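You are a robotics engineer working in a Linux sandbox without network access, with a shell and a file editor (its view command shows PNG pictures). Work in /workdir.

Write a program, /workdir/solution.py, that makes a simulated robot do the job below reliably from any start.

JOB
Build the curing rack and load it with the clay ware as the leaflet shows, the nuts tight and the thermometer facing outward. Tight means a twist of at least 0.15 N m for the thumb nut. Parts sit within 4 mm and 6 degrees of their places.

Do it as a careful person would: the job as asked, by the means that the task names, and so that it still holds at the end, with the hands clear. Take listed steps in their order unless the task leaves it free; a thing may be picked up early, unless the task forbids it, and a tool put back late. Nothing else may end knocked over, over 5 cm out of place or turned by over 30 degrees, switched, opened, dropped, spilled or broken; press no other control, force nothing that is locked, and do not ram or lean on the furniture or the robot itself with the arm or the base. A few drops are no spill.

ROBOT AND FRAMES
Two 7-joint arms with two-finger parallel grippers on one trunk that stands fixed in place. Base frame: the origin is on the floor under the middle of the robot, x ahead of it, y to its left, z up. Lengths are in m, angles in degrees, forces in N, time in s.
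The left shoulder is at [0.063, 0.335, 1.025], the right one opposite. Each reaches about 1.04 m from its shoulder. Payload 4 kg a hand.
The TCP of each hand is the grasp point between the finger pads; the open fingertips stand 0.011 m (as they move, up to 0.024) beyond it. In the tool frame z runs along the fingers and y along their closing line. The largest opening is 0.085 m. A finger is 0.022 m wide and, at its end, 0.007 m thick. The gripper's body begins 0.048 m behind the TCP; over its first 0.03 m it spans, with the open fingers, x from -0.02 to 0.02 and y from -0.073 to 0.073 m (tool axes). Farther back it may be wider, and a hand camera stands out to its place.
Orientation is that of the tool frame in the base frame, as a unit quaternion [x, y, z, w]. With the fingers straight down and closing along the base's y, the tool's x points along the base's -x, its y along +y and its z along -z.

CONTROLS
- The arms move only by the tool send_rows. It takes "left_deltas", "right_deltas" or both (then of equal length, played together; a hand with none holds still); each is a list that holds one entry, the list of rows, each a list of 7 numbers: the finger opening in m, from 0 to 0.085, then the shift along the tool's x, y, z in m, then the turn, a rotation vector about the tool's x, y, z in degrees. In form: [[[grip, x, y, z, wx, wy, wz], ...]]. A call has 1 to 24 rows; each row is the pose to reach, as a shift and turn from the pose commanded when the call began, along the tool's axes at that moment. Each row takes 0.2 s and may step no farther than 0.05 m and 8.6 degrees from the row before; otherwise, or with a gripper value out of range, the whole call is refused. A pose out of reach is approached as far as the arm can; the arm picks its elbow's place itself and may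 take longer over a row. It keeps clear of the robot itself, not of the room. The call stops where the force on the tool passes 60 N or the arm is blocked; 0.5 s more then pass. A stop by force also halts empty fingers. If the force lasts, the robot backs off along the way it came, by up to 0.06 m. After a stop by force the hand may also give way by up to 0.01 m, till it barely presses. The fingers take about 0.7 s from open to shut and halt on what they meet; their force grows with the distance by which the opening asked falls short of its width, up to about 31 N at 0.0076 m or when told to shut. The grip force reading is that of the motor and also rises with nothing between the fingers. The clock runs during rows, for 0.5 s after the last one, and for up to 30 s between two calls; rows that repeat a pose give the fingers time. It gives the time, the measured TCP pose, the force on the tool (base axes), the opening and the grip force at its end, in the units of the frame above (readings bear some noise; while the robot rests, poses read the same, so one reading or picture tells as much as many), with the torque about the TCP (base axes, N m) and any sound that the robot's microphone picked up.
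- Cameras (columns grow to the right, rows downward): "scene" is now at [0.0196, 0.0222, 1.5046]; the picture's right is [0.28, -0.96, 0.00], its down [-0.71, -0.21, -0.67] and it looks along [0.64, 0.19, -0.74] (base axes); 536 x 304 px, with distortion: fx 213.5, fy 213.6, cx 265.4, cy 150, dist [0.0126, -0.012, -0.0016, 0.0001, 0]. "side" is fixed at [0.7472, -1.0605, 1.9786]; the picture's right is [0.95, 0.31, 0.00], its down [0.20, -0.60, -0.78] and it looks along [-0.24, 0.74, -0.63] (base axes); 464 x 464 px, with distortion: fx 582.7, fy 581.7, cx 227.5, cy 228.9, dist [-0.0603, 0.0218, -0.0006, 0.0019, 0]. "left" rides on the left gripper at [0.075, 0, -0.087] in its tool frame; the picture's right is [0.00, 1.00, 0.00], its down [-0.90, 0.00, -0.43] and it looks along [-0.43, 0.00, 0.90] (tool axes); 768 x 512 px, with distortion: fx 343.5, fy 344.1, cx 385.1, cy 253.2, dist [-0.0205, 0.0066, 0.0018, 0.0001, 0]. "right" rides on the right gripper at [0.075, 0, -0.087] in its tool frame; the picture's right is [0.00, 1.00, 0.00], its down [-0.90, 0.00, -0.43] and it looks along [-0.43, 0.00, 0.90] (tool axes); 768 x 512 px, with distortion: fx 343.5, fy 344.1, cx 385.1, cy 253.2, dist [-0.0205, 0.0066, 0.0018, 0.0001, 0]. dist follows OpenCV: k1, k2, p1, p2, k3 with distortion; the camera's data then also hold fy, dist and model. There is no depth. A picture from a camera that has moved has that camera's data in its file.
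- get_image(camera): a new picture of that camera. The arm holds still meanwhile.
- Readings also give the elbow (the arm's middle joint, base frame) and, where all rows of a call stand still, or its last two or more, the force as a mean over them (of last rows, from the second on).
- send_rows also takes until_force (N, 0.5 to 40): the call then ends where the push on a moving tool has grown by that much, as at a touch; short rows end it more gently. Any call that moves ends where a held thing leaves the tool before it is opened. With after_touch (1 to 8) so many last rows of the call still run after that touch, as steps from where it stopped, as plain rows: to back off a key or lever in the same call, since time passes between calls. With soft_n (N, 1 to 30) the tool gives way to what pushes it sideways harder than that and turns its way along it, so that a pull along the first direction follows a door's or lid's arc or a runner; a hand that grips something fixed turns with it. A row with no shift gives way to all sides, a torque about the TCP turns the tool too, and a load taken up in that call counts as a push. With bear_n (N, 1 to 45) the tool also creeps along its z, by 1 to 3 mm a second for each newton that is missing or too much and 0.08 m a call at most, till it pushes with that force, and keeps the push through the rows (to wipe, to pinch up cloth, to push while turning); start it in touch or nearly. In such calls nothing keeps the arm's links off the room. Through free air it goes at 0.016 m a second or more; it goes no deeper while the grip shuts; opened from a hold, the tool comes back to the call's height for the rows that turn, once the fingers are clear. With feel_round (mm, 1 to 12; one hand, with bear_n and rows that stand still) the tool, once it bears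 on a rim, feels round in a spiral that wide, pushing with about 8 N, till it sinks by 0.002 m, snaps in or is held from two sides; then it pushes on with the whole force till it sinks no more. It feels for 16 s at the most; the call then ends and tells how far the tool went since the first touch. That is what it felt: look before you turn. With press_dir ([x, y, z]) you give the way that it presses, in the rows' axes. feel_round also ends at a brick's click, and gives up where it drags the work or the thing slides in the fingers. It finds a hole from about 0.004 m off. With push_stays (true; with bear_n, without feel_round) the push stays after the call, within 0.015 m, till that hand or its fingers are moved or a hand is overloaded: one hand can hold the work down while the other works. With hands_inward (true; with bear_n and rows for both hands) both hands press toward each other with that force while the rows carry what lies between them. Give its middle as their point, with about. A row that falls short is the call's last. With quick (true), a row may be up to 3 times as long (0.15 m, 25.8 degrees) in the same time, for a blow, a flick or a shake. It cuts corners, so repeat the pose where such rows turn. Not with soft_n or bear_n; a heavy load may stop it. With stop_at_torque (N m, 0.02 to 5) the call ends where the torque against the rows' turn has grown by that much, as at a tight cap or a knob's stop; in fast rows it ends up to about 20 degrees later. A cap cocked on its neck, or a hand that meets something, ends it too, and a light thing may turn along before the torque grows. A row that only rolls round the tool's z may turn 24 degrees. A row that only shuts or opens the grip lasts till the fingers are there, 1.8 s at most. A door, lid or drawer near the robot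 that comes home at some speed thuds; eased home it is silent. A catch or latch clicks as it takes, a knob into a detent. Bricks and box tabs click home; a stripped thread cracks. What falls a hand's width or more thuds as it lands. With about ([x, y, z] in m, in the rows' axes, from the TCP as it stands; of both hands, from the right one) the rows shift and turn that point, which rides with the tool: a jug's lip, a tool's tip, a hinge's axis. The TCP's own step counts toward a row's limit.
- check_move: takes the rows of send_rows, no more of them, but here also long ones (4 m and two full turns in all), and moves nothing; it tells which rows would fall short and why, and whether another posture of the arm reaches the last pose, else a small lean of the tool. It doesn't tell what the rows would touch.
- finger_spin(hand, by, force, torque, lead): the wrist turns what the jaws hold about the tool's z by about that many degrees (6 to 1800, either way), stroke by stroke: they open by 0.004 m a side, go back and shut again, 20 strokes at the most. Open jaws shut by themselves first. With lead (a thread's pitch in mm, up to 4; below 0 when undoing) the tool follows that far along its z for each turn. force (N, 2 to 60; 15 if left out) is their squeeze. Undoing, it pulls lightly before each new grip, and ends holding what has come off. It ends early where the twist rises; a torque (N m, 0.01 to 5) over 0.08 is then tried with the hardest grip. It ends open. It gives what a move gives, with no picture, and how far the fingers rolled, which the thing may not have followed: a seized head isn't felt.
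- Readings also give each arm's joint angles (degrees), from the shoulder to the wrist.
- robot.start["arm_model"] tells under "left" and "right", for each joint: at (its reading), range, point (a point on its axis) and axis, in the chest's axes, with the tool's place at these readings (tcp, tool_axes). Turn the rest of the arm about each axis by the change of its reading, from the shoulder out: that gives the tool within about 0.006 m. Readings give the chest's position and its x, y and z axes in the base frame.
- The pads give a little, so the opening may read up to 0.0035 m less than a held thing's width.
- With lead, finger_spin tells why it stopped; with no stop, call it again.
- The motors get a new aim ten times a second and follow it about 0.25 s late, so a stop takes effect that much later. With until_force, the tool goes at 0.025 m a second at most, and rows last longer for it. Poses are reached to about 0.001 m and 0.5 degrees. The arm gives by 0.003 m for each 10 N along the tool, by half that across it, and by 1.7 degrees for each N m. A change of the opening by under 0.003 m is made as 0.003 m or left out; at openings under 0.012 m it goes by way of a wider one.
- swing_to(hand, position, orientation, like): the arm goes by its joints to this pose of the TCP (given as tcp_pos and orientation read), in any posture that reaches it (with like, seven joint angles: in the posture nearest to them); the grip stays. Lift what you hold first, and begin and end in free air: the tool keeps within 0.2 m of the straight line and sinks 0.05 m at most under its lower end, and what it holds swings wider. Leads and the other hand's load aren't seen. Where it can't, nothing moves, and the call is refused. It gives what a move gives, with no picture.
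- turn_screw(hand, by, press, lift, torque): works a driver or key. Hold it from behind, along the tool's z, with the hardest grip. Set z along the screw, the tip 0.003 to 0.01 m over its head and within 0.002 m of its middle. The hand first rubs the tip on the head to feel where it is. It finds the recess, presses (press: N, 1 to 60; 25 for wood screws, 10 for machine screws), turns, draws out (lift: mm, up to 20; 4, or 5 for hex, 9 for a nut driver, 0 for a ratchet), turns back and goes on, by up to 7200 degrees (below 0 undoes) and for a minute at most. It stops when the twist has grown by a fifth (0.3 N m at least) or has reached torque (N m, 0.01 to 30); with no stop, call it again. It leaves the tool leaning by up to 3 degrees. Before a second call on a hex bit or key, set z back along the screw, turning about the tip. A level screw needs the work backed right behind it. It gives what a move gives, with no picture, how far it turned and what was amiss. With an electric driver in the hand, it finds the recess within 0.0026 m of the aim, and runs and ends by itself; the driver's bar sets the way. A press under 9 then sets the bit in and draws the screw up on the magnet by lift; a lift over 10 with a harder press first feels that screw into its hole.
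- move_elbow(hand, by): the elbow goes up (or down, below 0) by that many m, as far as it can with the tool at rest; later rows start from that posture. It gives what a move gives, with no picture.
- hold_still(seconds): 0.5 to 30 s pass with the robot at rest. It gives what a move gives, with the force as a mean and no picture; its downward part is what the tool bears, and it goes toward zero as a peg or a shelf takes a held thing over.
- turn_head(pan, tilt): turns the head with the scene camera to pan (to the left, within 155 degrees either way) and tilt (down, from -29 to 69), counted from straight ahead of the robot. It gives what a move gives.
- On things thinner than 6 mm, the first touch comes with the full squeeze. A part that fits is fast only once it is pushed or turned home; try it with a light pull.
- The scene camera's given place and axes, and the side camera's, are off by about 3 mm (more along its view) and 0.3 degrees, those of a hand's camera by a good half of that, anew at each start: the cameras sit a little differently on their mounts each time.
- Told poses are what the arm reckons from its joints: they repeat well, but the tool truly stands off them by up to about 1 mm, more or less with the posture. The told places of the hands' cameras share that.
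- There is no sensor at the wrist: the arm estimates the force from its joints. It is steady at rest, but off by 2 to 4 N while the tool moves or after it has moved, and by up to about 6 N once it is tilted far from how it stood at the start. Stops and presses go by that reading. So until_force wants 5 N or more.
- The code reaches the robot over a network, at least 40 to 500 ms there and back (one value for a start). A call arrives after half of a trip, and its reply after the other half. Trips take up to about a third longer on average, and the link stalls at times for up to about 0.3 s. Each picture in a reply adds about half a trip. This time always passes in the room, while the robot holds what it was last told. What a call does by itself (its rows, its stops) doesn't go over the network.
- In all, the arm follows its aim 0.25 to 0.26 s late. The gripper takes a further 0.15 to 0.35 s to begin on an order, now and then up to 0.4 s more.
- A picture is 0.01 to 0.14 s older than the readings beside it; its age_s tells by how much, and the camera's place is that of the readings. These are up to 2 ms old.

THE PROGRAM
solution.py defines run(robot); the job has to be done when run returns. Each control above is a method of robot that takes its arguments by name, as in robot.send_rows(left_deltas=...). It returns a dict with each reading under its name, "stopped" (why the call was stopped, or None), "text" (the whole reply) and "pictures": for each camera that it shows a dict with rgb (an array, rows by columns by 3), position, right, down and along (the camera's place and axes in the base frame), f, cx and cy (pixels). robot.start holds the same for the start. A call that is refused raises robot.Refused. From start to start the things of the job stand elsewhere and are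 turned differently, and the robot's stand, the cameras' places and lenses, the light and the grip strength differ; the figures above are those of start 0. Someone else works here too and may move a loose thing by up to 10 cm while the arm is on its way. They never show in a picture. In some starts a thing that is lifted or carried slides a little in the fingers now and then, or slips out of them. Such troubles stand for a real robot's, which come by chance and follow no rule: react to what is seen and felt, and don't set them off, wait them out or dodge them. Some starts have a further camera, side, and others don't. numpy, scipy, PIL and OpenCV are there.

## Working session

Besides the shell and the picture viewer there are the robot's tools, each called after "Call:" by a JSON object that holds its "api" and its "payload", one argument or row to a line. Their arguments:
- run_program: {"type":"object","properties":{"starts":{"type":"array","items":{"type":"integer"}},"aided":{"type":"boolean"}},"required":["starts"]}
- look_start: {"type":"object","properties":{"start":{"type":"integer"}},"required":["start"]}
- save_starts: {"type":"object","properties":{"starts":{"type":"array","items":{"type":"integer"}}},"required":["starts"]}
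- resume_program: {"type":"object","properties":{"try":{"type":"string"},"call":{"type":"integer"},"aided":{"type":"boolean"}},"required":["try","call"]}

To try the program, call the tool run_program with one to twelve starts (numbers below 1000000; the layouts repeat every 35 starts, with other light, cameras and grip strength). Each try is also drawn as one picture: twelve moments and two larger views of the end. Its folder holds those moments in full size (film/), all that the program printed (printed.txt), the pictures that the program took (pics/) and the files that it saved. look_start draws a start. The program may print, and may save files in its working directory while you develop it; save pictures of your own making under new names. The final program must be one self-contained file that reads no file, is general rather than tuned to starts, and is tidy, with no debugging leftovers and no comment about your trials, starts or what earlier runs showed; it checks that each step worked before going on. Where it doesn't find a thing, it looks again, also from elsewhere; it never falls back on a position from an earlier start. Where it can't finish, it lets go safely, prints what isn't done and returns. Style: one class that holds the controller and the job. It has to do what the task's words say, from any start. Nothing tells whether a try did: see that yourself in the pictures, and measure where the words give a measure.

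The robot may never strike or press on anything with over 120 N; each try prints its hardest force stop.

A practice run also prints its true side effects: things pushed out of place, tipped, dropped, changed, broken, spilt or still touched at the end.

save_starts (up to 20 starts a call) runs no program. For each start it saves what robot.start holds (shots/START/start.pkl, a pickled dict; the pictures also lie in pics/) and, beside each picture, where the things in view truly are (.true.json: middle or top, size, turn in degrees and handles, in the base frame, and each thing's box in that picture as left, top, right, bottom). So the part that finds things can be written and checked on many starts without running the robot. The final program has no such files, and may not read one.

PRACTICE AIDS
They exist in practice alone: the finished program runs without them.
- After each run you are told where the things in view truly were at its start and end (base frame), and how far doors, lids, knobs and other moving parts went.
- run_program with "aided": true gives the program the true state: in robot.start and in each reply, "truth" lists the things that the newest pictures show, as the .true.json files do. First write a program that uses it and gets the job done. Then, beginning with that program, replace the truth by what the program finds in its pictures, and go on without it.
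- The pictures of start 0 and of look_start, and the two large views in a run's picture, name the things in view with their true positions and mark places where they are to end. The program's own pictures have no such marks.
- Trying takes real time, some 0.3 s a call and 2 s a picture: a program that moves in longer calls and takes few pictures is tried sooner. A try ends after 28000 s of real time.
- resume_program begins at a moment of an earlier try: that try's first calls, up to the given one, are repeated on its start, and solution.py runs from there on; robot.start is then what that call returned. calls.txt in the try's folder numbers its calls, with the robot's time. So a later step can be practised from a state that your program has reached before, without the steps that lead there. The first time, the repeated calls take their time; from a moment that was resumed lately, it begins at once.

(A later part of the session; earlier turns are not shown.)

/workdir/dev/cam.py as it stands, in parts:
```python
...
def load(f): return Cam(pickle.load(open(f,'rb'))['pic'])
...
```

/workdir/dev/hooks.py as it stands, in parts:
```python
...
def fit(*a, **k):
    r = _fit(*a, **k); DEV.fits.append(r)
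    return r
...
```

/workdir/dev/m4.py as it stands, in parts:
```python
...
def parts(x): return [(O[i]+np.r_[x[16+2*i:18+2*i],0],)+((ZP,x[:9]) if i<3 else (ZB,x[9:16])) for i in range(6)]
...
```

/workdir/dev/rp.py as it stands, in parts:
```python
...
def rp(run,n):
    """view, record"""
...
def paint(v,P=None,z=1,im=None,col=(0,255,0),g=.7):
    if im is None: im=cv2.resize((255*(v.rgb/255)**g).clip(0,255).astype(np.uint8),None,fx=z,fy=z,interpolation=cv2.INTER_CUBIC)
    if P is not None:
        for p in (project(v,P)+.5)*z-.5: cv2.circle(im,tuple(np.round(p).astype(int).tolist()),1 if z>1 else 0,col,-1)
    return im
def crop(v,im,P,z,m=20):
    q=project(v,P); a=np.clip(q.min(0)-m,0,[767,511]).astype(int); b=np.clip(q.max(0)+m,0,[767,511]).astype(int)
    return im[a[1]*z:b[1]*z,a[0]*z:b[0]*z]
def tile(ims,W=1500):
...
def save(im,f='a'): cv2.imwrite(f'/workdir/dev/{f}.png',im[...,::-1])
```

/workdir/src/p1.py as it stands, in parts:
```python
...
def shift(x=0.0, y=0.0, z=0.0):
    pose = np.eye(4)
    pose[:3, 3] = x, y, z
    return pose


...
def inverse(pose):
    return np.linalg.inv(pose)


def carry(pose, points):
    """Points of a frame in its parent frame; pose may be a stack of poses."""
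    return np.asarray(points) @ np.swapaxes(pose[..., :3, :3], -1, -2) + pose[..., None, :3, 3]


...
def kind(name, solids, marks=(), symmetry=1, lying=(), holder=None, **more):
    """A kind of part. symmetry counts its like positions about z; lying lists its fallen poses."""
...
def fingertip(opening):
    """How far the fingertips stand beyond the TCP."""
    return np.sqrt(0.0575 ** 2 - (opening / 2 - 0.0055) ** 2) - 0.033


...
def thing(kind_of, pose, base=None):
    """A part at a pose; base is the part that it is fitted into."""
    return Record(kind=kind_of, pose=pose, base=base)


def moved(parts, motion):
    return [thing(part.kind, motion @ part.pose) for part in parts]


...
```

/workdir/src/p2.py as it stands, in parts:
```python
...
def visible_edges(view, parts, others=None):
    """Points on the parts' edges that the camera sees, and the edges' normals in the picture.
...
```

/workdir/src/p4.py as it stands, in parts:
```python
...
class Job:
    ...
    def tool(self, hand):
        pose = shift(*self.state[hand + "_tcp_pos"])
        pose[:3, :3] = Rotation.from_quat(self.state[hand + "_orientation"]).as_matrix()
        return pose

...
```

```bash
cd /workdir/runs; grep -v "swing_to was" 025_start3/log.txt | cut -c1-190 | sed -n 1,175p
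```

```text
   46.6 c21   survey leaflet(0.7614,0.0252,1.0466 y0.2 t0.0) pan(0.4710,0.0451,0.9278 y89.3 t0.0) deck(0.5960,0.3452,0.9400 y0.1 t0.0) thermometer(0.7311,-0.4063,0.9578 y-88.1 t0.0)
   46.6 c21    pick pot(0.4635,-0.2147,0.9552 y0.0 t0.0) right
   64.7 c23     examine v7x1 pot(0.4634,-0.2138,0.9551 y0.0 t0.0) err[1.4,1.2,0.1 T0] q2.25 s1.00
   69.1 c25     order until_fo=8.0 ->None  z0.9566 F[0.6, 0.0, 0.7] w0.0852
   69.1 c26     examine v8x2 pot(0.4634,-0.2136,0.9553 y0.0 t0.0) err[1.4,1.4,0.3 T0] q2.21 s0.88
   70.8 c27     order until_fo=8.0 ->None  z0.957 F[0.5, 0.1, 0.6] w0.0852
   70.8 c28     examine v9x2 pot(0.4634,-0.2137,0.9553 y0.0 t0.0) err[1.4,1.3,0.3 T0] q2.20 s0.88
   74.6 c30     lift v9 e[-0.2  0.2 -0.4] w0.0723 F25.5 tilt10 right
   78.1 c32    measure_load v10 pot(0.4731,0.1300,0.9733 y29.3 t0.4) err[1.1,2.0,-0.7 T0] q2.19/2.19 in[ 0.3 -0.   1.6]
   78.1 c32    measure_seat v10 pan(0.4709,0.0435,0.9269 y89.4 t0.0) err[0.9,1.5,-2.1 y0.4 T0] q2.01
   80.1 c34    measure_load v11 pot(0.4719,0.1278,0.9555 y29.3 t0.2) err[0.9,1.8,-0.5 T0] q2.14/2.16 in[ 0.3 -0.   1.6]
   80.1 c34    measure_seat v11 pan(0.4708,0.0434,0.9272 y89.4 t0.0) err[0.8,1.4,-1.8 y0.4 T0] q1.94
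   83.2 c35    order until_fo=6.0 -> the force on the tool changed by as much as was a  z0.9508 F[-1.0, 0.3, -0.4] w0.0723
   86.6 c38    measure_seat v12 pan(0.4713,0.0433,0.9270 y89.5 t0.0) err[1.3,1.3,-2.0 y0.5 T0] q2.19
   86.6 c38    inspect pot(0.4715,0.1270,0.9492 y29.3 t0.2)
   86.6 c38     examine v12x1 pot(0.4723,0.1272,0.9479 y29.3 t0.0) err[1.3,1.2,-1.1 T0] q2.16 s1.00
   90.5 c40     examine v13x2 pot(0.4722,0.1276,0.9481 y29.3 t0.0) err[1.2,1.6,-0.9 T0] q2.10 s1.00
   90.5 c40   fill SEATED pot cpu 17
   90.5 c40    pick pot(0.6002,-0.2475,0.9551 y0.0 t0.0) right
   99.4 c44     examine v14x1 pot(0.6004,-0.2468,0.9549 y0.0 t0.0) err[1.4,1.2,-0.1 T0] q2.38 s1.00
  103.8 c46     order until_fo=8.0 ->None  z0.9562 F[0.3, -0.1, 0.9] w0.0849
  103.8 c47     examine v15x2 pot(0.6005,-0.2468,0.9548 y0.0 t0.0) err[1.5,1.2,-0.2 T0] q2.24 s0.88
  105.5 c48     order until_fo=8.0 ->None  z0.9566 F[-0.1, 0.5, 0.0] w0.0849
  105.5 c49     examine v16x2 pot(0.6005,-0.2468,0.9549 y0.0 t0.0) err[1.5,1.2,-0.1 T0] q2.23 s0.88
  109.5 c51     lift v16 e[-0.7 -0.1  0.3] w0.0729 F25.6 tilt0 right
  113.1 c53    measure_load v17 pot(0.4726,0.0446,0.9725 y44.5 t0.5) err[1.6,1.6,-1.5 T1] q1.93/2.08 in[-0.6  0.1  2.4]
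  113.1 c53    measure_seat v17 pan(0.4708,0.0432,0.9268 y89.5 t0.0) err[0.8,1.2,-2.2 y0.5 T0] q1.61
  115.2 c55    measure_load v18 pot(0.4703,0.0426,0.9556 y44.5 t0.3) err[1.3,1.6,-1.4 T0] q1.93/1.98 in[-0.8  0.1  2.3]
  115.2 c55    measure_seat v18 pan(0.4706,0.0434,0.9271 y89.5 t0.0) err[0.6,1.4,-1.9 y0.5 T0] q1.67
  118.2 c56    order until_fo=6.0 -> the force on the tool changed by as much as was a  z0.951 F[-1.4, -0.4, -0.6] w0.0729
  121.7 c59    measure_seat v19 pan(0.4705,0.0433,0.9269 y89.5 t0.0) err[0.5,1.3,-2.1 y0.5 T0] q1.79
  121.7 c59    inspect pot(0.4700,0.0419,0.9487 y44.5 t0.4)
  121.7 c59     examine v19x1 pot(0.4703,0.0424,0.9480 y44.5 t0.0) err[1.3,1.4,-1.0 T0] q2.13 s1.00
  126.1 c61     examine v20x2 pot(0.4704,0.0425,0.9485 y44.5 t0.0) err[1.4,1.5,-0.5 T0] q2.18 s1.00
  126.1 c61   fill SEATED pot cpu 20
  126.1 c61    pick pot(0.7043,-0.2469,0.9550 y0.0 t0.0) right
  143.7 c65     examine v21x1 pot(0.7044,-0.2470,0.9541 y0.0 t0.0) err[1.4,1.0,-0.9 T0] q2.19 s1.00
  148.2 c67     order until_fo=8.0 ->None  z0.9559 F[-0.3, 0.3, -0.7] w0.0849
  148.2 c68     examine v22x2 pot(0.7045,-0.2469,0.9537 y0.0 t0.0) err[1.5,1.1,-1.3 T0] q1.79 s0.92
  149.9 c69     order until_fo=8.0 ->None  z0.9553 F[-0.2, 0.5, -0.9] w0.0849
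  149.9 c70     examine v23x2 pot(0.7036,-0.2480,0.9542 y0.0 t0.0) err[0.6,0.0,-0.8 T0] q1.61 s0.89
  151.6 c71     order until_fo=8.0 ->None  z0.9551 F[1.0, 1.0, -1.4] w0.0849
  151.6 c72     examine v24x2 pot(0.7035,-0.2479,0.9543 y0.0 t0.0) err[0.5,0.1,-0.7 T0] q1.65 s0.89
  155.6 c74     lift v24 e[-1.1  0.1 -0.1] w0.0729 F26.1 tilt20 right
  165.2 c77    measure_load v25 pot(0.4706,-0.0389,0.9719 y-150.8 t0.2) err[0.6,3.1,-2.1 T0] q0.95/1.15 in[-1.7  0.1  1.7]
  165.2 c77    measure_seat v25 pan(0.4701,0.0426,0.9271 y89.6 t0.0) err[0.1,0.6,-1.9 y0.6 T0] q1.68
  167.2 c79    measure_load v26 pot(0.4691,-0.0415,0.9557 y-150.4 t0.4) err[1.1,2.5,-2.3 T0] q0.45/0.54 in[-1.7  0.   1.9]
  167.2 c79    measure_seat v26 pan(0.4691,0.0320,0.9284 y89.4 t0.0) err[-0.9,-10.0,-0.6 y0.4 T0] q1.48
  169.3 c81    measure_load v27 pot(0.4693,-0.0516,0.9569 y-150.3 t0.2) err[1.3,2.4,-2.1 T0] q1.22/1.25 in[-1.9  0.   1.8]
  169.3 c81    measure_seat v27 pan(0.4703,0.0277,0.9272 y89.6 t0.0) err[0.3,-14.3,-1.8 y0.6 T0] q1.68
  171.5 c83    measure_load v28 pot(0.4691,-0.0567,0.9559 y-150.3 t0.3) err[1.1,2.3,-2.1 T0] q1.25/1.29 in[-2.   0.1  1.9]
  171.5 c83    measure_seat v28 pan(0.4684,0.0224,0.9285 y89.6 t0.0) err[-1.6,-19.6,-0.5 y0.6 T0] q1.50
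  173.7 c85    measure_load v29 pot(0.4681,-0.0615,0.9565 y-150.3 t0.2) err[1.1,2.5,-1.5 T0] q1.16/1.25 in[-2.1  0.1  1.9]
  173.7 c85    measure_seat v29 pan(0.4688,0.0154,0.9282 y89.4 t0.0) err[-1.2,-26.6,-0.8 y0.4 T0] q1.47
  177.7 c87    order until_fo=6.0 -> the force on the tool changed by as much as was a  z0.9545 F[-1.1, -0.1, 0.2] w0.0729
  181.8 c90    order until_fo=6.0 -> the force on the tool changed by as much as was a  z0.9544 F[-2.1, 0.1, 0.0] w0.0729
  186.0 c93    order until_fo=6.0 -> the force on the tool changed by as much as was a  z0.9542 F[-1.5, -1.6, -1.3] w0.0729
  190.2 c96    order until_fo=6.0 -> the force on the tool changed by as much as was a  z0.9543 F[-1.6, -0.4, -1.6] w0.0729
  194.4 c99    order until_fo=6.0 -> the force on the tool changed by as much as was a  z0.9542 F[-1.0, -0.7, -0.1] w0.0729
  198.6 c102   order until_fo=6.0 -> the force on the tool changed by as much as was a  z0.9542 F[-0.9, -1.3, -0.1] w0.0729
  202.7 c105   order until_fo=6.0 -> the force on the tool changed by as much as was a  z0.9542 F[-0.8, -1.1, 0.2] w0.0729
  205.2 c108   measure_load v30 pot(0.4683,-0.0677,0.9736 y-150.8 t0.2) err[1.3,2.3,-1.4 T1] q1.39/1.50 in[-2.1  0.   1.9]
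  205.2 c108   measure_seat v30 pan(0.4684,0.0129,0.9289 y89.5 t0.0) err[-1.6,-29.1,-0.1 y0.5 T0] q0.97
  207.3 c110   measure_load v31 pot(0.4674,-0.0712,0.9574 y-150.2 t0.0) err[1.4,2.8,-1.6 T1] q1.24/1.36 in[-2.   0.   1.8]
  207.3 c110   measure_seat v31 pan(0.4699,0.0054,0.9272 y89.5 t0.0) err[-0.1,-36.6,-1.8 y0.5 T0] q1.49
  209.5 c112   measure_load v32 pot(0.4690,-0.0780,0.9564 y-150.7 t0.4) err[1.0,3.0,-1.6 T0] q1.31/1.42 in[-2.   0.   1.8]
  209.5 c112   measure_seat v32 pan(0.4696,0.0050,0.9274 y89.6 t0.0) err[-0.4,-37.0,-1.6 y0.6 T0] q1.45
  212.0 c113   order until_fo=6.0 -> the force on the tool changed by as much as was a  z0.9543 F[-1.5, 0.2, 0.9] w0.0729
  216.1 c116   order until_fo=6.0 -> the force on the tool changed by as much as was a  z0.954 F[-2.2, -3.2, -0.3] w0.0729
  220.2 c119   order until_fo=6.0 -> the force on the tool changed by as much as was a  z0.9543 F[-1.7, -2.2, -1.2] w0.0729
  224.2 c122   order until_fo=6.0 -> the force on the tool changed by as much as was a  z0.9541 F[-0.5, -1.3, 0.3] w0.0729
  227.9 c125   order until_fo=6.0 -> the force on the tool changed by as much as was a  z0.9566 F[-1.0, 2.4, -0.6] w0.0729
  231.7 c128   order until_fo=6.0 -> the force on the tool changed by as much as was a  z0.9583 F[-1.0, 1.7, -0.4] w0.0729
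  235.3 c131   order until_fo=6.0 -> the force on the tool changed by as much as was a  z0.9576 F[-1.5, 0.5, -1.1] w0.0723
  237.7 c134   measure_load v33 SLID pot(0.4695,-0.0806,0.9704 y-151.7 t17.7) err[1.5,-0.6,-3.6 T11] q1.21/1.51 in[-3.5 -0.1  4. ]
  237.7 c134   measure_seat v33 pan(0.4690,0.0020,0.9286 y89.5 t0.0) err[-1.0,-40.0,-0.4 y0.5 T0] q1.03
  240.3 c136   measure_load v34 pot(0.4686,-0.0826,0.9565 y-150.4 t0.5) err[0.6,-0.6,-3.5 T7] q0.81/0.85 in[-3.7 -0.1  4.3]
  240.3 c136   measure_seat v34 NOT pan(0.4690,0.0020,0.9288 y89.5 t0.0) err[-1.0,-40.0,-0.2 y0.5 T0] q0.00
  240.3 c136   seek pan(0.4690,0.0020,0.9288 y89.5 t0.0)
  256.0 c142    inspect pan(0.4709,0.0427,0.9292 y89.2 t0.0)
  264.5 c145     examine v36x1 pan(0.4708,0.0430,0.9286 y89.2 t0.0) err[0.8,1.0,-0.4 y0.2 T0] q2.10 s0.89
  268.7 c147     examine v37x2 pan(0.4707,0.0429,0.9283 y89.2 t0.0) err[0.7,0.9,-0.7 y0.2 T0] q2.05 s0.92
  268.7 c147  !! fill RuntimeError('the rack was not where it was expected')
  268.7 c147  empty_hand
  268.7 c147   set_down
  284.6 c153    measure_load v38 pot(0.7034,-0.2470,0.9739 y-45.0 t0.2) err[2.4,2.0,-3.1 T7] q1.95/1.96 in[-3.3 -0.3  3.9]
  289.3 c155    order until_fo=6.0 -> the force on the tool changed by as much as was a  z0.9555 F[-0.6, 0.4, -0.2] w0.0723
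  292.8 c157   pick pot(0.7035,-0.2474,0.9544 y-45.0 t0.1) right
  303.2 c161    examine v39x1 pot(0.7039,-0.2467,0.9539 y-45.0 t0.0) err[0.9,1.3,-1.1 T0] q2.22 s1.00
  307.5 c163    order until_fo=8.0 ->None  z0.9557 F[-0.7, -0.2, 0.0] w0.0849
  307.5 c164    examine v40x2 pot(0.7039,-0.2466,0.9538 y-45.0 t0.0) err[0.9,1.4,-1.2 T0] q1.82 s0.91
  309.1 c165    order until_fo=8.0 ->None  z0.9555 F[-0.8, -0.2, -0.4] w0.0849
  309.1 c166    examine v41x2 pot(0.7035,-0.2472,0.9539 y-45.0 t0.0) err[0.5,0.8,-1.1 T0] q1.75 s0.89
  312.9 c168    lift v41 e[ 0.   0.4 -0.7] w0.0699 F25.8 tilt20 right
  322.4 c171   measure_load v42 pot(0.4704,-0.0406,0.9725 y164.1 t0.2) err[0.4,2.4,-1.5 T0] q1.29/1.35 in[-0.5 -0.   1.6]
  322.4 c171   measure_seat v42 pan(0.4701,0.0422,0.9272 y89.6 t0.0) err[0.1,0.2,-1.8 y0.6 T0] q1.71
  324.4 c173   measure_load v43 pot(0.4698,-0.0414,0.9561 y164.6 t0.3) err[0.8,2.6,-1.9 T0] q0.68/0.68 in[-0.4 -0.   1.6]
  324.4 c173   measure_seat v43 pan(0.4693,0.0465,0.9283 y89.4 t0.0) err[-0.7,4.5,-0.7 y0.4 T0] q1.54
  326.6 c175   measure_load v44 pot(0.4681,-0.0372,0.9567 y164.5 t0.3) err[1.1,2.8,-2.3 T1] q0.53/0.53 in[-0.4 -0.   1.6]
  326.6 c175   measure_seat v44 pan(0.4702,0.0462,0.9271 y89.5 t0.0) err[0.2,4.2,-1.9 y0.5 T0] q1.62
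  329.7 c176   order until_fo=6.0 -> the force on the tool changed by as much as was a  z0.9497 F[-0.4, -1.1, 0.4] w0.0699
  333.3 c179   measure_seat v45 pan(0.4704,0.0426,0.9270 y89.6 t0.0) err[0.4,0.6,-2.0 y0.6 T0] q1.98
  333.3 c179   inspect pot(0.4683,-0.0387,0.9484 y164.5 t0.2)
  333.3 c179    examine v45x1 pot(0.4691,-0.0393,0.9480 y164.5 t0.0) err[1.1,1.7,-1.0 T0] q1.94 s0.92
  337.1 c181    examine v46x2 pot(0.4691,-0.0392,0.9480 y164.5 t0.0) err[1.1,1.8,-1.0 T0] q2.02 s0.95
  337.1 c181  fill SEATED pot cpu 32
  337.1 c181   pick post(0.4803,0.4699,0.9792 y0.6 t0.0) left
  347.6 c186    examine v47x1 post(0.4800,0.4689,0.9791 y-0.1 t0.0) err[0.0,1.9,0.1 y-0.1 T0] q1.71 s1.00
  352.4 c188    order until_fo=8.0 ->None  z0.9967 F[-0.9, 0.2, -0.3] w0.0399
  353.8 c190    order until_fo=8.0 ->None  z0.9968 F[0.2, -0.9, 0.8] w0.0399
  357.3 c193    lift v49 e[0.3 0.7 0.2] w0.0141 F25.9 tilt10 left
  362.6 c195   measure_load v50 SLID post(0.5352,-0.0885,1.0147 y0.1 t5.2) err[0.2,0.5,-3.3 y0.1 T1] q1.29/1.59 in[-0.7  0.1 20.9]
  362.6 c195   measure_seat v50 pan(0.4703,0.0427,0.9284 y89.2 t0.0) err[0.3,0.7,-0.6 y0.2 T0] q2.04
  364.8 c197   measure_load v51 post(0.5318,-0.0903,1.0004 y-0.9 t0.9) err[0.8,0.7,-3.6 y0.1 T4] q1.71/1.71 in[-0.2  0.2 21.1]
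  364.8 c197   measure_seat v51 pan(0.4702,0.0428,0.9280 y89.3 t0.0) err[0.2,0.8,-1.0 y0.3 T0] q1.98
  366.8 c199   measure_load v52 post(0.5319,-0.0902,0.9989 y-0.9 t0.4) err[0.9,0.8,-4.1 y0.1 T5] q1.71/1.72 in[-0.2  0.2 21.1]
  366.8 c199   measure_seat v52 pan(0.4703,0.0427,0.9280 y89.3 t0.0) err[0.3,0.7,-1.0 y0.3 T0] q1.93
  368.7 c201   measure_load v53 post(0.5317,-0.0903,0.9990 y-0.9 t0.4) err[0.7,0.7,-4.0 y0.1 T5] q1.67/1.73 in[-0.2  0.3 21. ]
  368.7 c201   measure_seat v53 pan(0.4702,0.0426,0.9280 y89.3 t0.0) err[0.2,0.6,-1.0 y0.3 T0] q1.95
  370.7 c203   measure_load v54 post(0.5313,-0.0899,1.0001 y-0.8 t1.0) err[0.3,1.1,-3.9 y0.2 T5] q1.56/1.69 in[-0.7  0.  20.8]
  370.7 c203   measure_seat v54 pan(0.4703,0.0429,0.9281 y89.3 t0.0) err[0.3,0.9,-0.9 y0.3 T0] q1.97
  374.9 c205   order until_fo=6.0 -> the force on the tool changed by as much as was a  z1.0135 F[0.1, -1.3, 1.3] w0.0141
  379.3 c208   order until_fo=6.0 -> the force on the tool changed by as much as was a  z1.0134 F[-0.4, -2.3, 2.7] w0.0141
  384.0 c211   order until_fo=6.0 -> the force on the tool changed by as much as was a  z1.0135 F[-0.4, -1.9, 0.7] w0.0141
  388.4 c214   order until_fo=6.0 -> the force on the tool changed by as much as was a  z1.0136 F[0.9, -2.9, 2.1] w0.0141
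  392.9 c217   order until_fo=6.0 -> the force on the tool changed by as much as was a  z1.0135 F[1.5, -1.3, 0.6] w0.0141
  397.5 c220   order until_fo=6.0 -> the force on the tool changed by as much as was a  z1.0135 F[-0.1, -1.8, 1.0] w0.0141
  401.9 c223   order until_fo=6.0 -> the force on the tool changed by as much as was a  z1.0133 F[1.5, -0.8, 2.3] w0.0141
  404.4 c226   measure_load v55 post(0.5312,-0.0898,1.0171 y-0.8 t1.0) err[0.2,0.2,-3.9 y0.2 T4] q1.56/1.56 in[-0.4  0.2 21.2]
  404.4 c226   measure_seat v55 pan(0.4703,0.0428,0.9281 y89.2 t0.0) err[0.3,0.8,-0.9 y0.2 T0] q2.00
  406.3 c228   measure_load v56 post(0.5321,-0.0900,0.9993 y-0.9 t0.4) err[1.1,0.0,-3.7 y0.1 T5] q1.64/1.71 in[-0.2  0.3 21.2]
  406.3 c228   measure_seat v56 pan(0.4704,0.0425,0.9282 y89.2 t0.0) err[0.4,0.5,-0.8 y0.2 T0] q1.94
  408.3 c230   measure_load v57 post(0.5314,-0.0901,1.0005 y-0.9 t1.0) err[0.4,0.9,-3.5 y0.1 T6] q1.56/1.56 in[-0.7  0.2 20.8]
  408.3 c230   measure_seat v57 pan(0.4704,0.0428,0.9282 y89.2 t0.0) err[0.4,0.8,-0.8 y0.2 T0] q1.92
  410.2 c232   measure_load v58 post(0.5321,-0.0898,0.9995 y-0.9 t0.6) err[1.1,0.2,-3.5 y0.1 T5] q1.72/1.74 in[-0.3  0.3 21. ]
  410.2 c232   measure_seat v58 pan(0.4704,0.0428,0.9282 y89.2 t0.0) err[0.4,0.8,-0.8 y0.2 T0] q1.98
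  412.2 c234   measure_load v59 post(0.5321,-0.0896,0.9991 y-0.8 t0.4) err[1.1,0.4,-3.9 y0.2 T5] q1.54/1.61 in[-0.3  0.2 21.1]
  412.2 c234   measure_seat v59 pan(0.4704,0.0427,0.9283 y89.3 t0.0) err[0.4,0.7,-0.7 y0.3 T0] q1.94
  416.6 c236   order until_fo=6.0 -> the force on the tool changed by as much as was a  z1.0135 F[1.3, -2.3, 1.0] w0.0141
  421.2 c239   order until_fo=6.0 -> the force on the tool changed by as much as was a  z1.0133 F[0.6, -1.9, 1.6] w0.0141
  425.7 c242   order until_fo=6.0 -> the force on the tool changed by as much as was a  z1.0141 F[-0.7, -1.7, 2.4] w0.0141
  430.2 c245   order until_fo=6.0 -> the force on the tool changed by as much as was a  z1.0136 F[-0.3, -2.2, 2.1] w0.0141
  434.7 c248   order until_fo=6.0 -> the force on the tool changed by as much as was a  z1.0138 F[1.5, -2.7, 0.7] w0.0141
  439.3 c251   order until_fo=6.0 -> the force on the tool changed by as much as was a  z1.0134 F[0.7, -1.5, 0.7] w0.0141
  444.1 c254   order until_fo=6.0 -> the force on the tool changed by as much as was a  z1.0134 F[0.2, -2.1, 2.5] w0.0141
  446.5 c257   measure_load v60 post(0.5311,-0.0890,1.0177 y-0.4 t0.8) err[0.1,1.0,-4.3 y-0.4 T5] q1.58/1.68 in[-0.8  0.1 21.1]
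  446.5 c257   measure_seat v60 pan(0.4702,0.0428,0.9280 y89.3 t0.0) err[0.2,0.8,-1.0 y0.3 T0] q1.99
  448.4 c259   measure_load v61 post(0.5316,-0.0904,0.9993 y-0.9 t1.0) err[0.6,0.6,-3.7 y0.1 T4] q1.72/1.72 in[-0.2  0.3 21.1]
  448.4 c259   measure_seat v61 pan(0.4703,0.0425,0.9284 y89.2 t0.0) err[0.3,0.5,-0.6 y0.2 T0] q2.00
  450.4 c261   measure_load v62 post(0.5318,-0.0903,0.9996 y-0.9 t0.6) err[0.8,0.7,-4.4 y0.1 T5] q1.70/1.70 in[-0.2  0.3 21.1]
  450.4 c261   measure_seat v62 pan(0.4702,0.0427,0.9282 y89.3 t0.0) err[0.2,0.7,-0.8 y0.3 T0] q1.95
  452.4 c263   measure_load v63 post(0.5312,-0.0902,0.9995 y-0.9 t0.8) err[0.2,0.8,-3.5 y0.1 T5] q1.52/1.67 in[-0.7  0.2 21.1]
  452.4 c263   measure_seat v63 pan(0.4701,0.0426,0.9282 y89.3 t0.0) err[0.1,0.6,-0.8 y0.3 T0] q1.97
  454.4 c265   measure_load v64 post(0.5320,-0.0903,0.9995 y-0.4 t0.6) err[1.0,0.7,-3.5 y-0.4 T5] q1.66/1.69 in[-0.2  0.3 21.1]
  454.4 c265   measure_seat v64 pan(0.4704,0.0428,0.9282 y89.2 t0.0) err[0.4,0.8,-0.8 y0.2 T0] q1.96
  459.0 c267   order until_fo=6.0 -> the force on the tool changed by as much as was a  z1.0132 F[0.7, -0.6, 0.2] w0.0141
  463.6 c270   order until_fo=6.0 -> the force on the tool changed by as much as was a  z1.0134 F[0.1, -1.6, 2.2] w0.0141
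  468.3 c273   order until_fo=6.0 -> the force on the tool changed by as much as was a  z1.0132 F[0.3, -3.6, 1.5] w0.0141
  473.1 c276   order until_fo=6.0 -> the force on the tool changed by as much as was a  z1.0132 F[-0.1, -1.9, 0.3] w0.0141
  477.8 c279   order until_fo=6.0 -> the force on the tool changed by as much as was a  z1.0132 F[-0.8, -2.3, 2.0] w0.0141
  482.6 c282   order until_fo=6.0 -> the force on the tool changed by as much as was a  z1.0135 F[0.9, -1.6, 0.6] w0.0141
  487.0 c285   order until_fo=6.0 -> the force on the tool changed by as much as was a  z1.0133 F[0.6, -2.5, 2.2] w0.0141
  489.4 c288   measure_load v65 post(0.5314,-0.0890,1.0177 y-0.9 t0.9) err[0.4,1.0,-4.3 y0.1 T5] q1.50/1.63 in[-0.9  0.1 20.9]
  489.4 c288   measure_seat v65 pan(0.4707,0.0429,0.9280 y89.2 t0.0) err[0.7,0.9,-1.0 y0.2 T0] q1.99
  491.3 c290   measure_load v66 post(0.5315,-0.0905,0.9995 y-0.4 t0.8) err[1.5,0.5,-4.5 y-0.4 T5] q1.69/1.73 in[-0.1  0.2 21.1]
  491.3 c290   measure_seat v66 pan(0.4703,0.0427,0.9279 y89.3 t0.0) err[0.3,0.7,-1.1 y0.3 T0] q1.89
  493.2 c292   measure_load v67 post(0.5323,-0.0897,0.9996 y-0.8 t0.4) err[1.3,0.3,-4.4 y0.2 T5] q1.68/1.72 in[-0.2  0.3 21.1]
  493.2 c292   measure_seat v67 pan(0.4705,0.0426,0.9281 y89.2 t0.0) err[0.5,0.6,-0.9 y0.2 T0] q1.95
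  495.2 c294   measure_load v68 post(0.5305,-0.0904,0.9996 y-0.7 t0.5) err[0.5,0.6,-4.4 y0.3 T5] q1.51/1.64 in[-0.7 -0.  20.9]
  495.2 c294   measure_seat v68 pan(0.4701,0.0427,0.9280 y89.3 t0.0) err[0.1,0.7,-1.0 y0.3 T0] q1.96
  497.3 c296   measure_load v69 post(0.5322,-0.0897,0.9994 y-0.7 t0.4) err[1.2,0.3,-3.6 y0.3 T5] q1.64/1.71 in[-0.2  0.3 21. ]
  497.3 c296   measure_seat v69 pan(0.4703,0.0426,0.9280 y89.2 t0.0) err[0.3,0.6,-1.0 y0.2 T0] q1.95
  501.6 c298   order until_fo=6.0 -> the force on the tool changed by as much as was a  z1.0132 F[0.9, -0.7, 1.1] w0.0141
  506.2 c301   order until_fo=6.0 -> the force on the tool changed by as much as was a  z1.0133 F[-0.5, -1.5, 1.4] w0.0141
  510.8 c304   order until_fo=6.0 -> the force on the tool changed by as much as was a  z1.0131 F[0.4, -2.5, 1.0] w0.0141
```

```bash
cd /workdir/dev; export OMP_NUM_THREADS=1 OPENBLAS_NUM_THREADS=1; cat > e1.py <<'EOF'
from rp import *
run=sys.argv[1]; ims=[]
for n in map(int,sys.argv[2:]):
    v,d=rp(run,n)
    im=paint(v)
    for p in d.true:
        P,_=visible_edges(v,[p],[o for o in d.true if o is not p])
        if len(P): paint(v,P,1,im)
    ims.append(im)
save(tile(ims,1600))
EOF
python3 e1.py 025_start3 25 26 49 50
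```

```text
(no output)
```

View /workdir/dev/a.png

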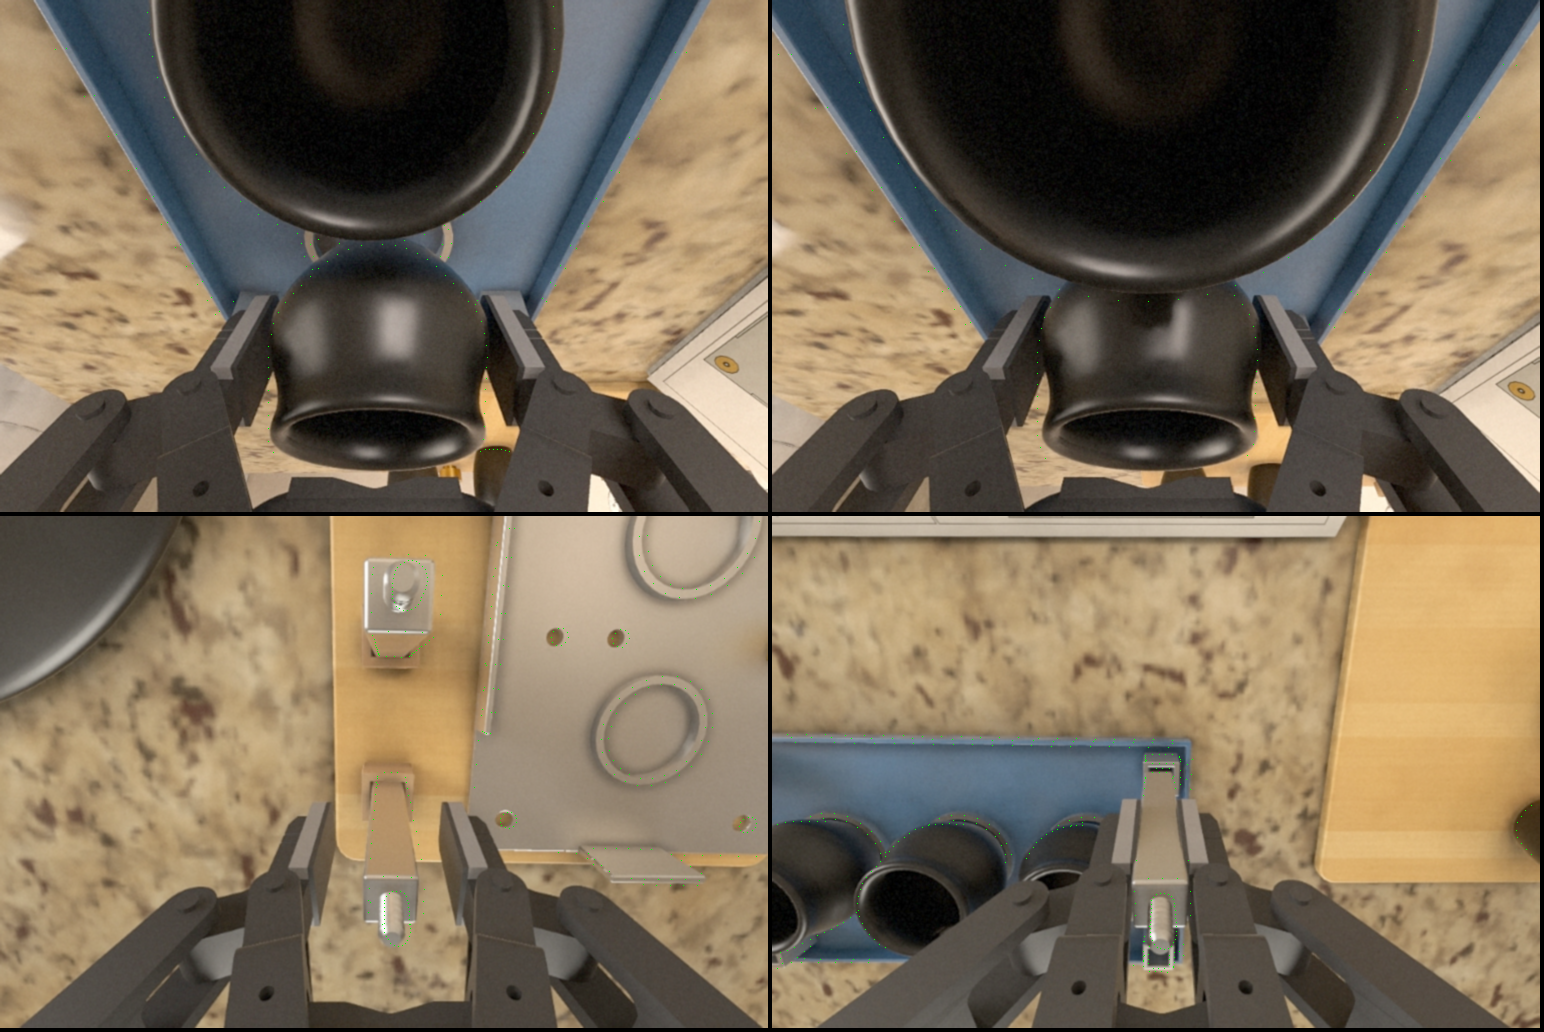

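```bash
cd /workdir/dev; export OMP_NUM_THREADS=1 OPENBLAS_NUM_THREADS=1; cat > e2.py <<'EOF'
from rp import *
run=sys.argv[1]; ims=[]
v0,d0=rp(run,int(sys.argv[2]))
i,hand,grip,first,origin=d0.load
for n in map(int,sys.argv[2:]):
    v,d=rp(run,n)
    for name,g in (('first',first),('now',d.load[3])):
        p=thing(d.parts[i].kind,v.tool@inverse(g))
        pivot = v.tool @ shift(z=fingertip(p.kind.width) - 0.01)
        firm = fit([v], [p], [], [0.0006, 0.0004, 0.0006, 0.3, 0.7, 0.3], (4, 3, 2, 2), pivot)
        q=moved([p],firm.motion)
        P,N=visible_edges(v,q,[])
        print(n,name,round(firm.quality,2),len(P))
        im=paint(v,P,4); ims.append(crop(v,im,carry(p.pose,p.kind.points),4,12))
    ims.append(crop(v,paint(v,None,4),carry(p.pose,p.kind.points),4,12))
save(tile(ims,1800))
EOF
python3 e2.py 025_start3 50 55
```

```text
50 first 1.25 56
50 now 1.25 56
55 first 1.36 56
55 now 1.57 58
```

View /workdir/dev/a.png

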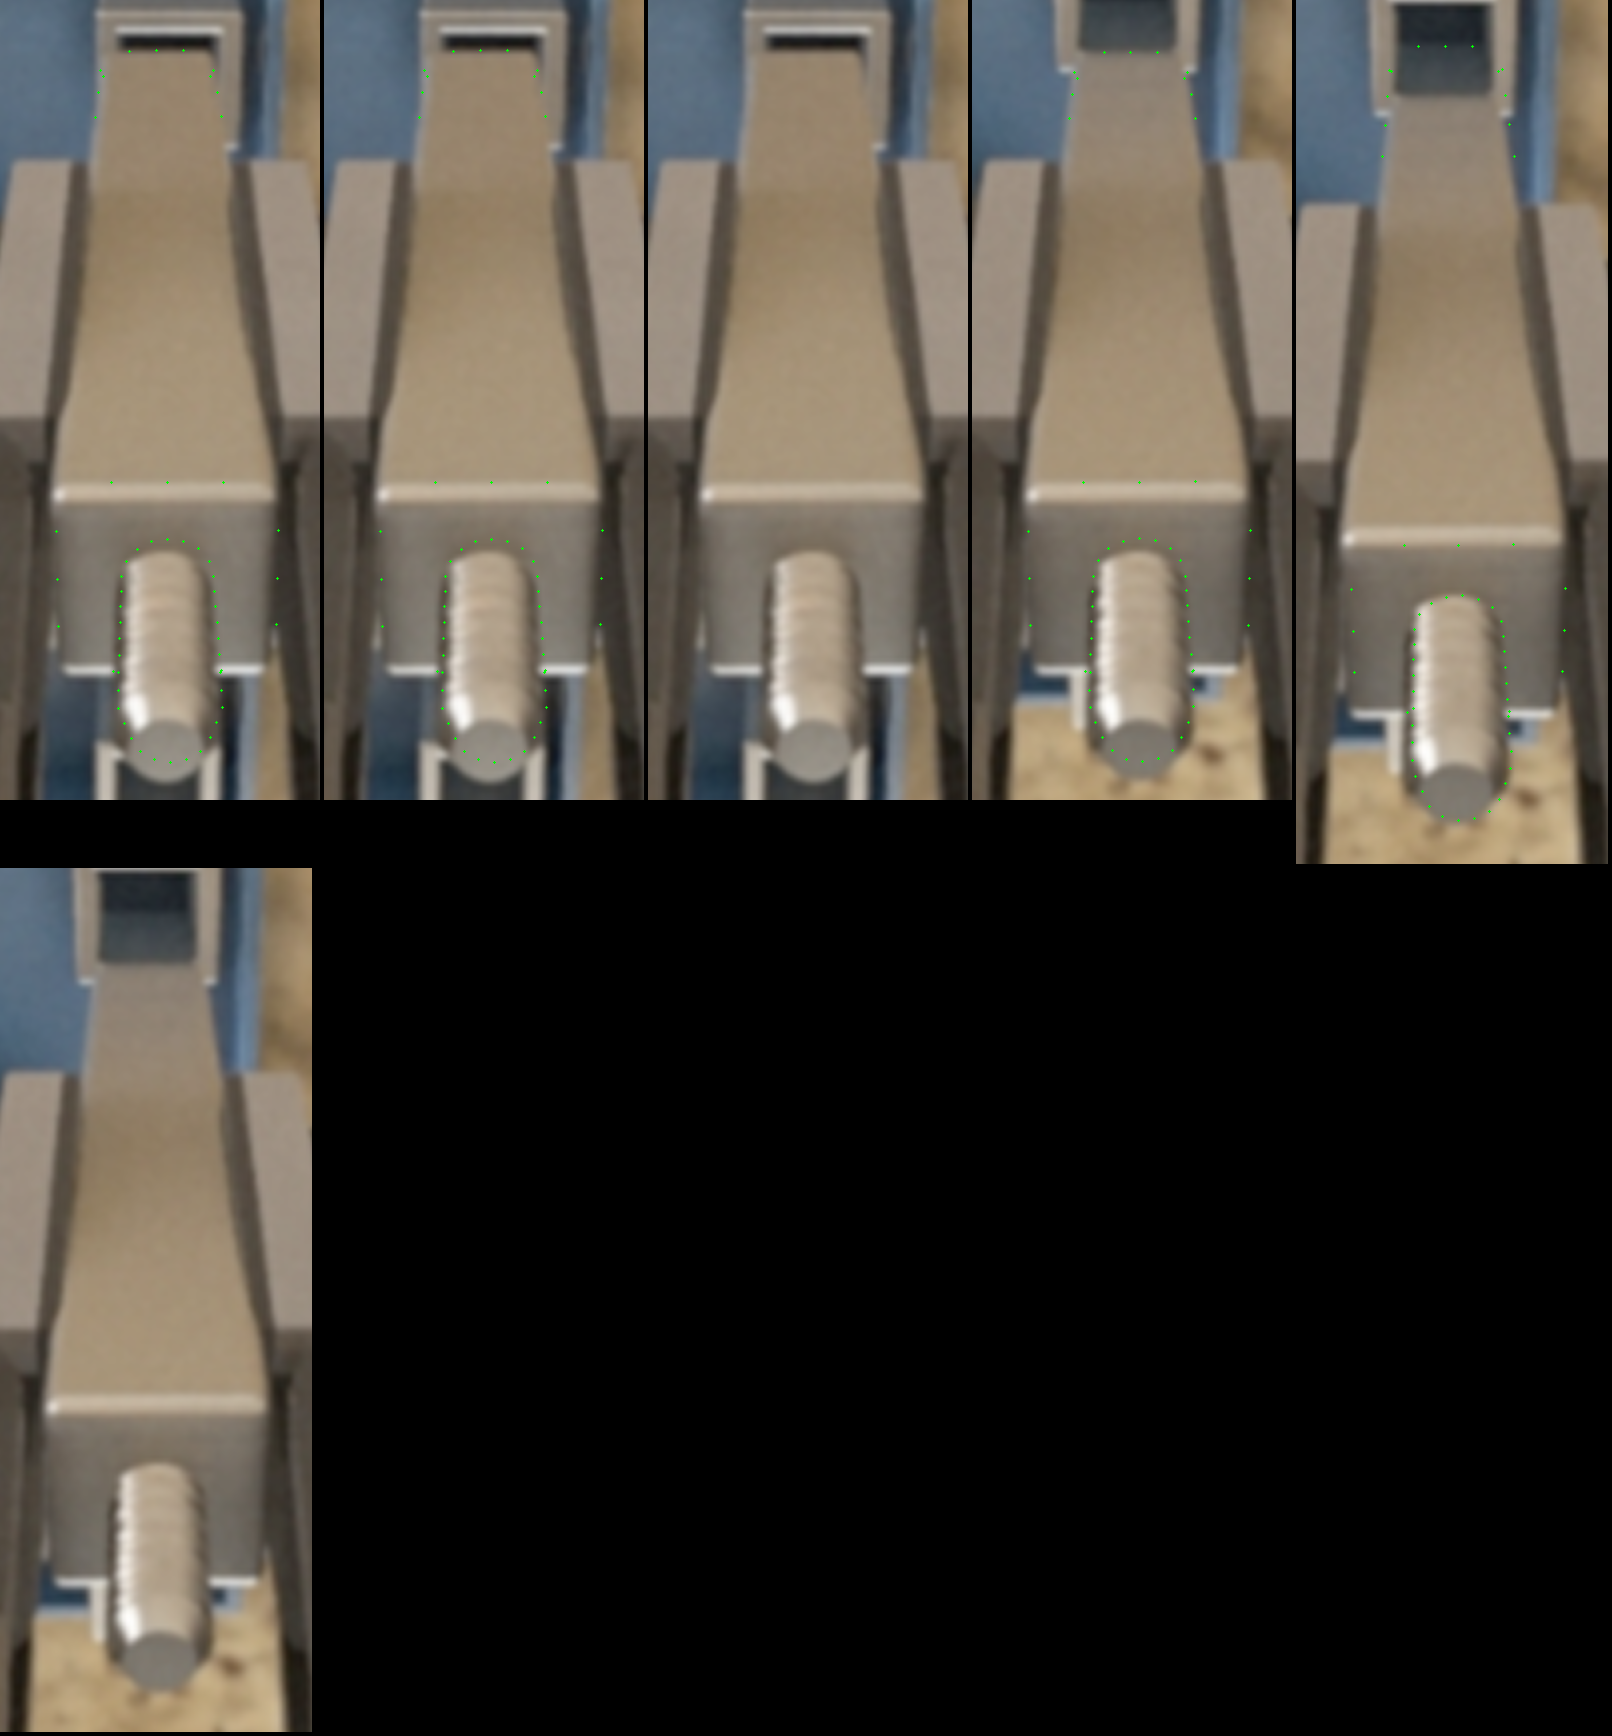

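```bash
cd /workdir/runs; grep -v "swing_to was\|MISS\|reach its goal" 025_start2/log.txt | cut -c1-190 | sed -n '/pick deck/,$p' | head -70; echo; echo ==== 14;  grep -v "swing_to was\|MISS\|reach its goal" 025_start14/log.txt | cut -c1-190 | tail -14
```

```text
  379.5 c183   pick deck(0.6001,0.5007,0.9405 y2.2 t0.0) left
  391.0 c188   measure_seat v60 pan(0.5140,0.2299,0.9291 y91.8 t0.0) err[0.0,-0.1,0.1 y-0.2 T0] q1.86
  391.0 c188   pick deck(0.6001,0.5007,0.9405 y2.2 t0.0) left
  405.8 c194   measure_seat v61 pan(0.5142,0.2302,0.9292 y91.8 t0.0) err[0.2,0.2,0.2 y-0.2 T0] q1.83
  405.8 c194   pick deck(0.6001,0.5007,0.9405 y2.2 t0.0) left
  418.7 c200   measure_seat v62 pan(0.5139,0.2301,0.9290 y91.8 t0.0) err[-0.1,0.1,0.0 y-0.2 T0] q1.86
  418.7 c200   pick deck(0.6001,0.5007,0.9405 y2.2 t0.0) left
  430.5 c205   measure_seat v63 pan(0.5141,0.2301,0.9290 y91.8 t0.0) err[0.1,0.1,-0.0 y-0.2 T0] q1.91
  430.5 c205   pick deck(0.6001,0.5007,0.9405 y2.2 t0.0) left
  444.0 c211   measure_seat v64 pan(0.5141,0.2301,0.9288 y91.8 t0.0) err[0.1,0.1,-0.2 y-0.2 T0] q1.86
  444.0 c211   pick deck(0.6001,0.5007,0.9405 y2.2 t0.0) left
  458.9 c217   measure_seat v65 pan(0.5142,0.2302,0.9293 y91.8 t0.0) err[0.2,0.2,0.3 y-0.2 T0] q1.84
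  458.9 c217   pick deck(0.6001,0.5007,0.9405 y2.2 t0.0) left
  482.1 c221    examine v66x1 deck(0.5995,0.5003,0.9402 y2.3 t0.0) err[0.5,0.3,-0.8 y0.3 T0] q2.09 s0.93
  487.4 c223    order until_fo=8.0 ->None  z0.948 F[0.9, -0.7, -0.3] w0.0663
  489.2 c225    order until_fo=8.0 ->None  z0.9486 F[0.0, -1.2, 0.4] w0.0663
  493.9 c228    lift v68 e[0.  0.4 0.1] w0.0519 F25.9 tilt0 left
  497.3 c229    order  -> the held thing left the tool  z1.0728 F[0.4, -1.6, -0.1] w0.0
  497.3 c229   !! drive RuntimeError('the deck is not in the fingers as it should be')
  497.3 c229  empty_hand
  501.6 c231  seek deck(0.4940,0.4218,1.0646 y-23.9 t0.2)
  517.9 c235   inspect deck(0.5194,0.4573,0.9422 y-2.2 t0.0)
  525.5 c238    examine v70x1 deck(0.5177,0.4579,0.9493 y-2.4 t6.5) err[0.7,-0.1,-0.7 y-0.4 T6] q2.05 s0.88
  529.9 c240    examine v71x2 deck(0.5179,0.4580,0.9497 y-2.4 t6.4) err[0.9,-0.0,-0.3 y-0.4 T6] q2.02 s0.92
  538.7 c244   measure_seat v72 pan(0.5142,0.2302,0.9290 y91.8 t0.0) err[0.2,0.2,-0.0 y-0.2 T0] q1.85
  538.7 c244   pick deck(0.5179,0.4580,0.9497 y-2.4 t6.4) left
  547.9 c248    examine v73x1 deck(0.5179,0.4577,0.9496 y-2.4 t6.4) err[0.9,-0.3,-0.4 y-0.4 T6] q2.05 s0.92
  553.9 c250    order until_fo=8.0 ->None  z0.9588 F[0.4, -0.3, 0.8] w0.0663
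  555.7 c252    order until_fo=8.0 ->None  z0.9582 F[-0.4, -0.5, -0.1] w0.0663
  560.4 c255    lift v75 e[ 0.   0.4 -0.5] w0.0519 F25.5 tilt6 left
  563.7 c256    order  -> the held thing left the tool  z1.072 F[1.0, 0.5, 1.1] w0.0191
  563.7 c256   !! drive RuntimeError('the deck is not in the fingers as it should be')
  563.7 c256  empty_hand
  567.1 c257   order until_fo=6.0 -> the force on the tool changed by as much as was a  z1.0243 F[3.4, 0.3, 3.6] w0.0
  571.5 c259  seek deck(0.5166,0.3071,1.0155 y-59.1 t1.6)
  574.9 c261   inspect deck(0.5530,0.2654,0.9414 y-26.8 t0.0)
  582.4 c264    examine v77x1 NOT deck(0.5530,0.2654,0.9414 y-26.8 t0.0) err[23.0,-8.6,-61.6 y9.2 T26] q0.35 s0.55
  615.9 c277   inspect deck(0.5911,-0.2257,0.9410 y-4.8 t0.0)
  624.5 c280    examine v82x1 NOT deck(0.5911,-0.2257,0.9410 y-4.8 t0.0) err[61.1,-499.7,-62.0 y31.2 T26] q0.89 s0.71
  656.3 c293   inspect deck(0.5817,-0.2156,0.9409 y3.0 t0.0)
  664.6 c296    examine v86x1 NOT deck(0.5817,-0.2156,0.9409 y3.0 t0.0) err[51.7,-489.6,-62.1 y39.0 T26] q0.91 s0.69
  673.4 c301   inspect deck(0.5283,-0.2180,0.9412 y2.6 t0.0)
  678.3 c303    examine v88x1 NOT deck(0.5283,-0.2180,0.9412 y2.6 t0.0) err[-1.7,-492.0,-61.8 y38.6 T26] q0.92 s0.72
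  686.0 c307   inspect deck(0.5551,-0.3290,0.9409 y175.4 t0.0)
  693.2 c310    examine v90x1 NOT deck(0.5551,-0.3290,0.9409 y175.4 t0.0) err[25.1,-603.0,-62.1 y-148.6 T26] q0.93 s0.78
  697.1 c312  !! seek RuntimeError("the deck can't be found")

==== 14
  355.4 c193   measure_seat v65 pan(0.5353,0.0145,0.9282 y83.8 t0.0) err[-0.7,2.5,-0.8 y-0.2 T0] q2.00
  355.4 c193   measure_seat v65 pan(0.5353,0.0145,0.9282 y83.8 t0.0) err[-0.7,2.5,-0.8 y-0.2 T0] q2.00
  382.0 c215   measure_seat v66 pan(0.5346,0.0140,0.9280 y83.8 t0.0) err[-1.4,2.0,-1.0 y-0.2 T0] q1.82
  382.0 c215   pick deck(0.6151,0.3048,0.9393 y2.4 t0.0) left
  389.7 c218    examine v67x1 deck(0.6143,0.3028,0.9391 y2.5 t0.0) err[-0.7,0.8,-1.9 y0.5 T0] q2.03 s0.92
  394.3 c220    order until_fo=8.0 ->None  z0.9466 F[-0.4, -0.9, 0.3] w0.0663
  398.5 c223     order  -> the held thing left the tool  z0.9732 F[0.3, -0.7, 1.2] w0.0377
  398.5 c223    !! lift RuntimeError('the deck is not in the fingers as it should be')
  398.5 c223  empty_hand
  400.6 c224   order until_fo=6.0 -> the force on the tool changed by as much as was a  z0.9511 F[-0.4, -0.1, 0.9] w0.0
  405.0 c226  seek deck(0.6149,0.3021,0.9434 y2.6 t0.1)
  414.6 c231   inspect deck(0.6133,0.3033,0.9394 y2.5 t0.0)
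  419.0 c233    examine v70x1 deck(0.6133,0.3029,0.9384 y2.6 t0.0) err[-0.7,0.9,-2.6 y-0.4 T0] q2.08 s0.93
  426.0 c236    examine v71x2 deck(0.6135,0.3029,0.9396 y2.5 t0.0) err[-0.5,0.9,-1.4 y-0.5 T0] q2.03 s0.92
```

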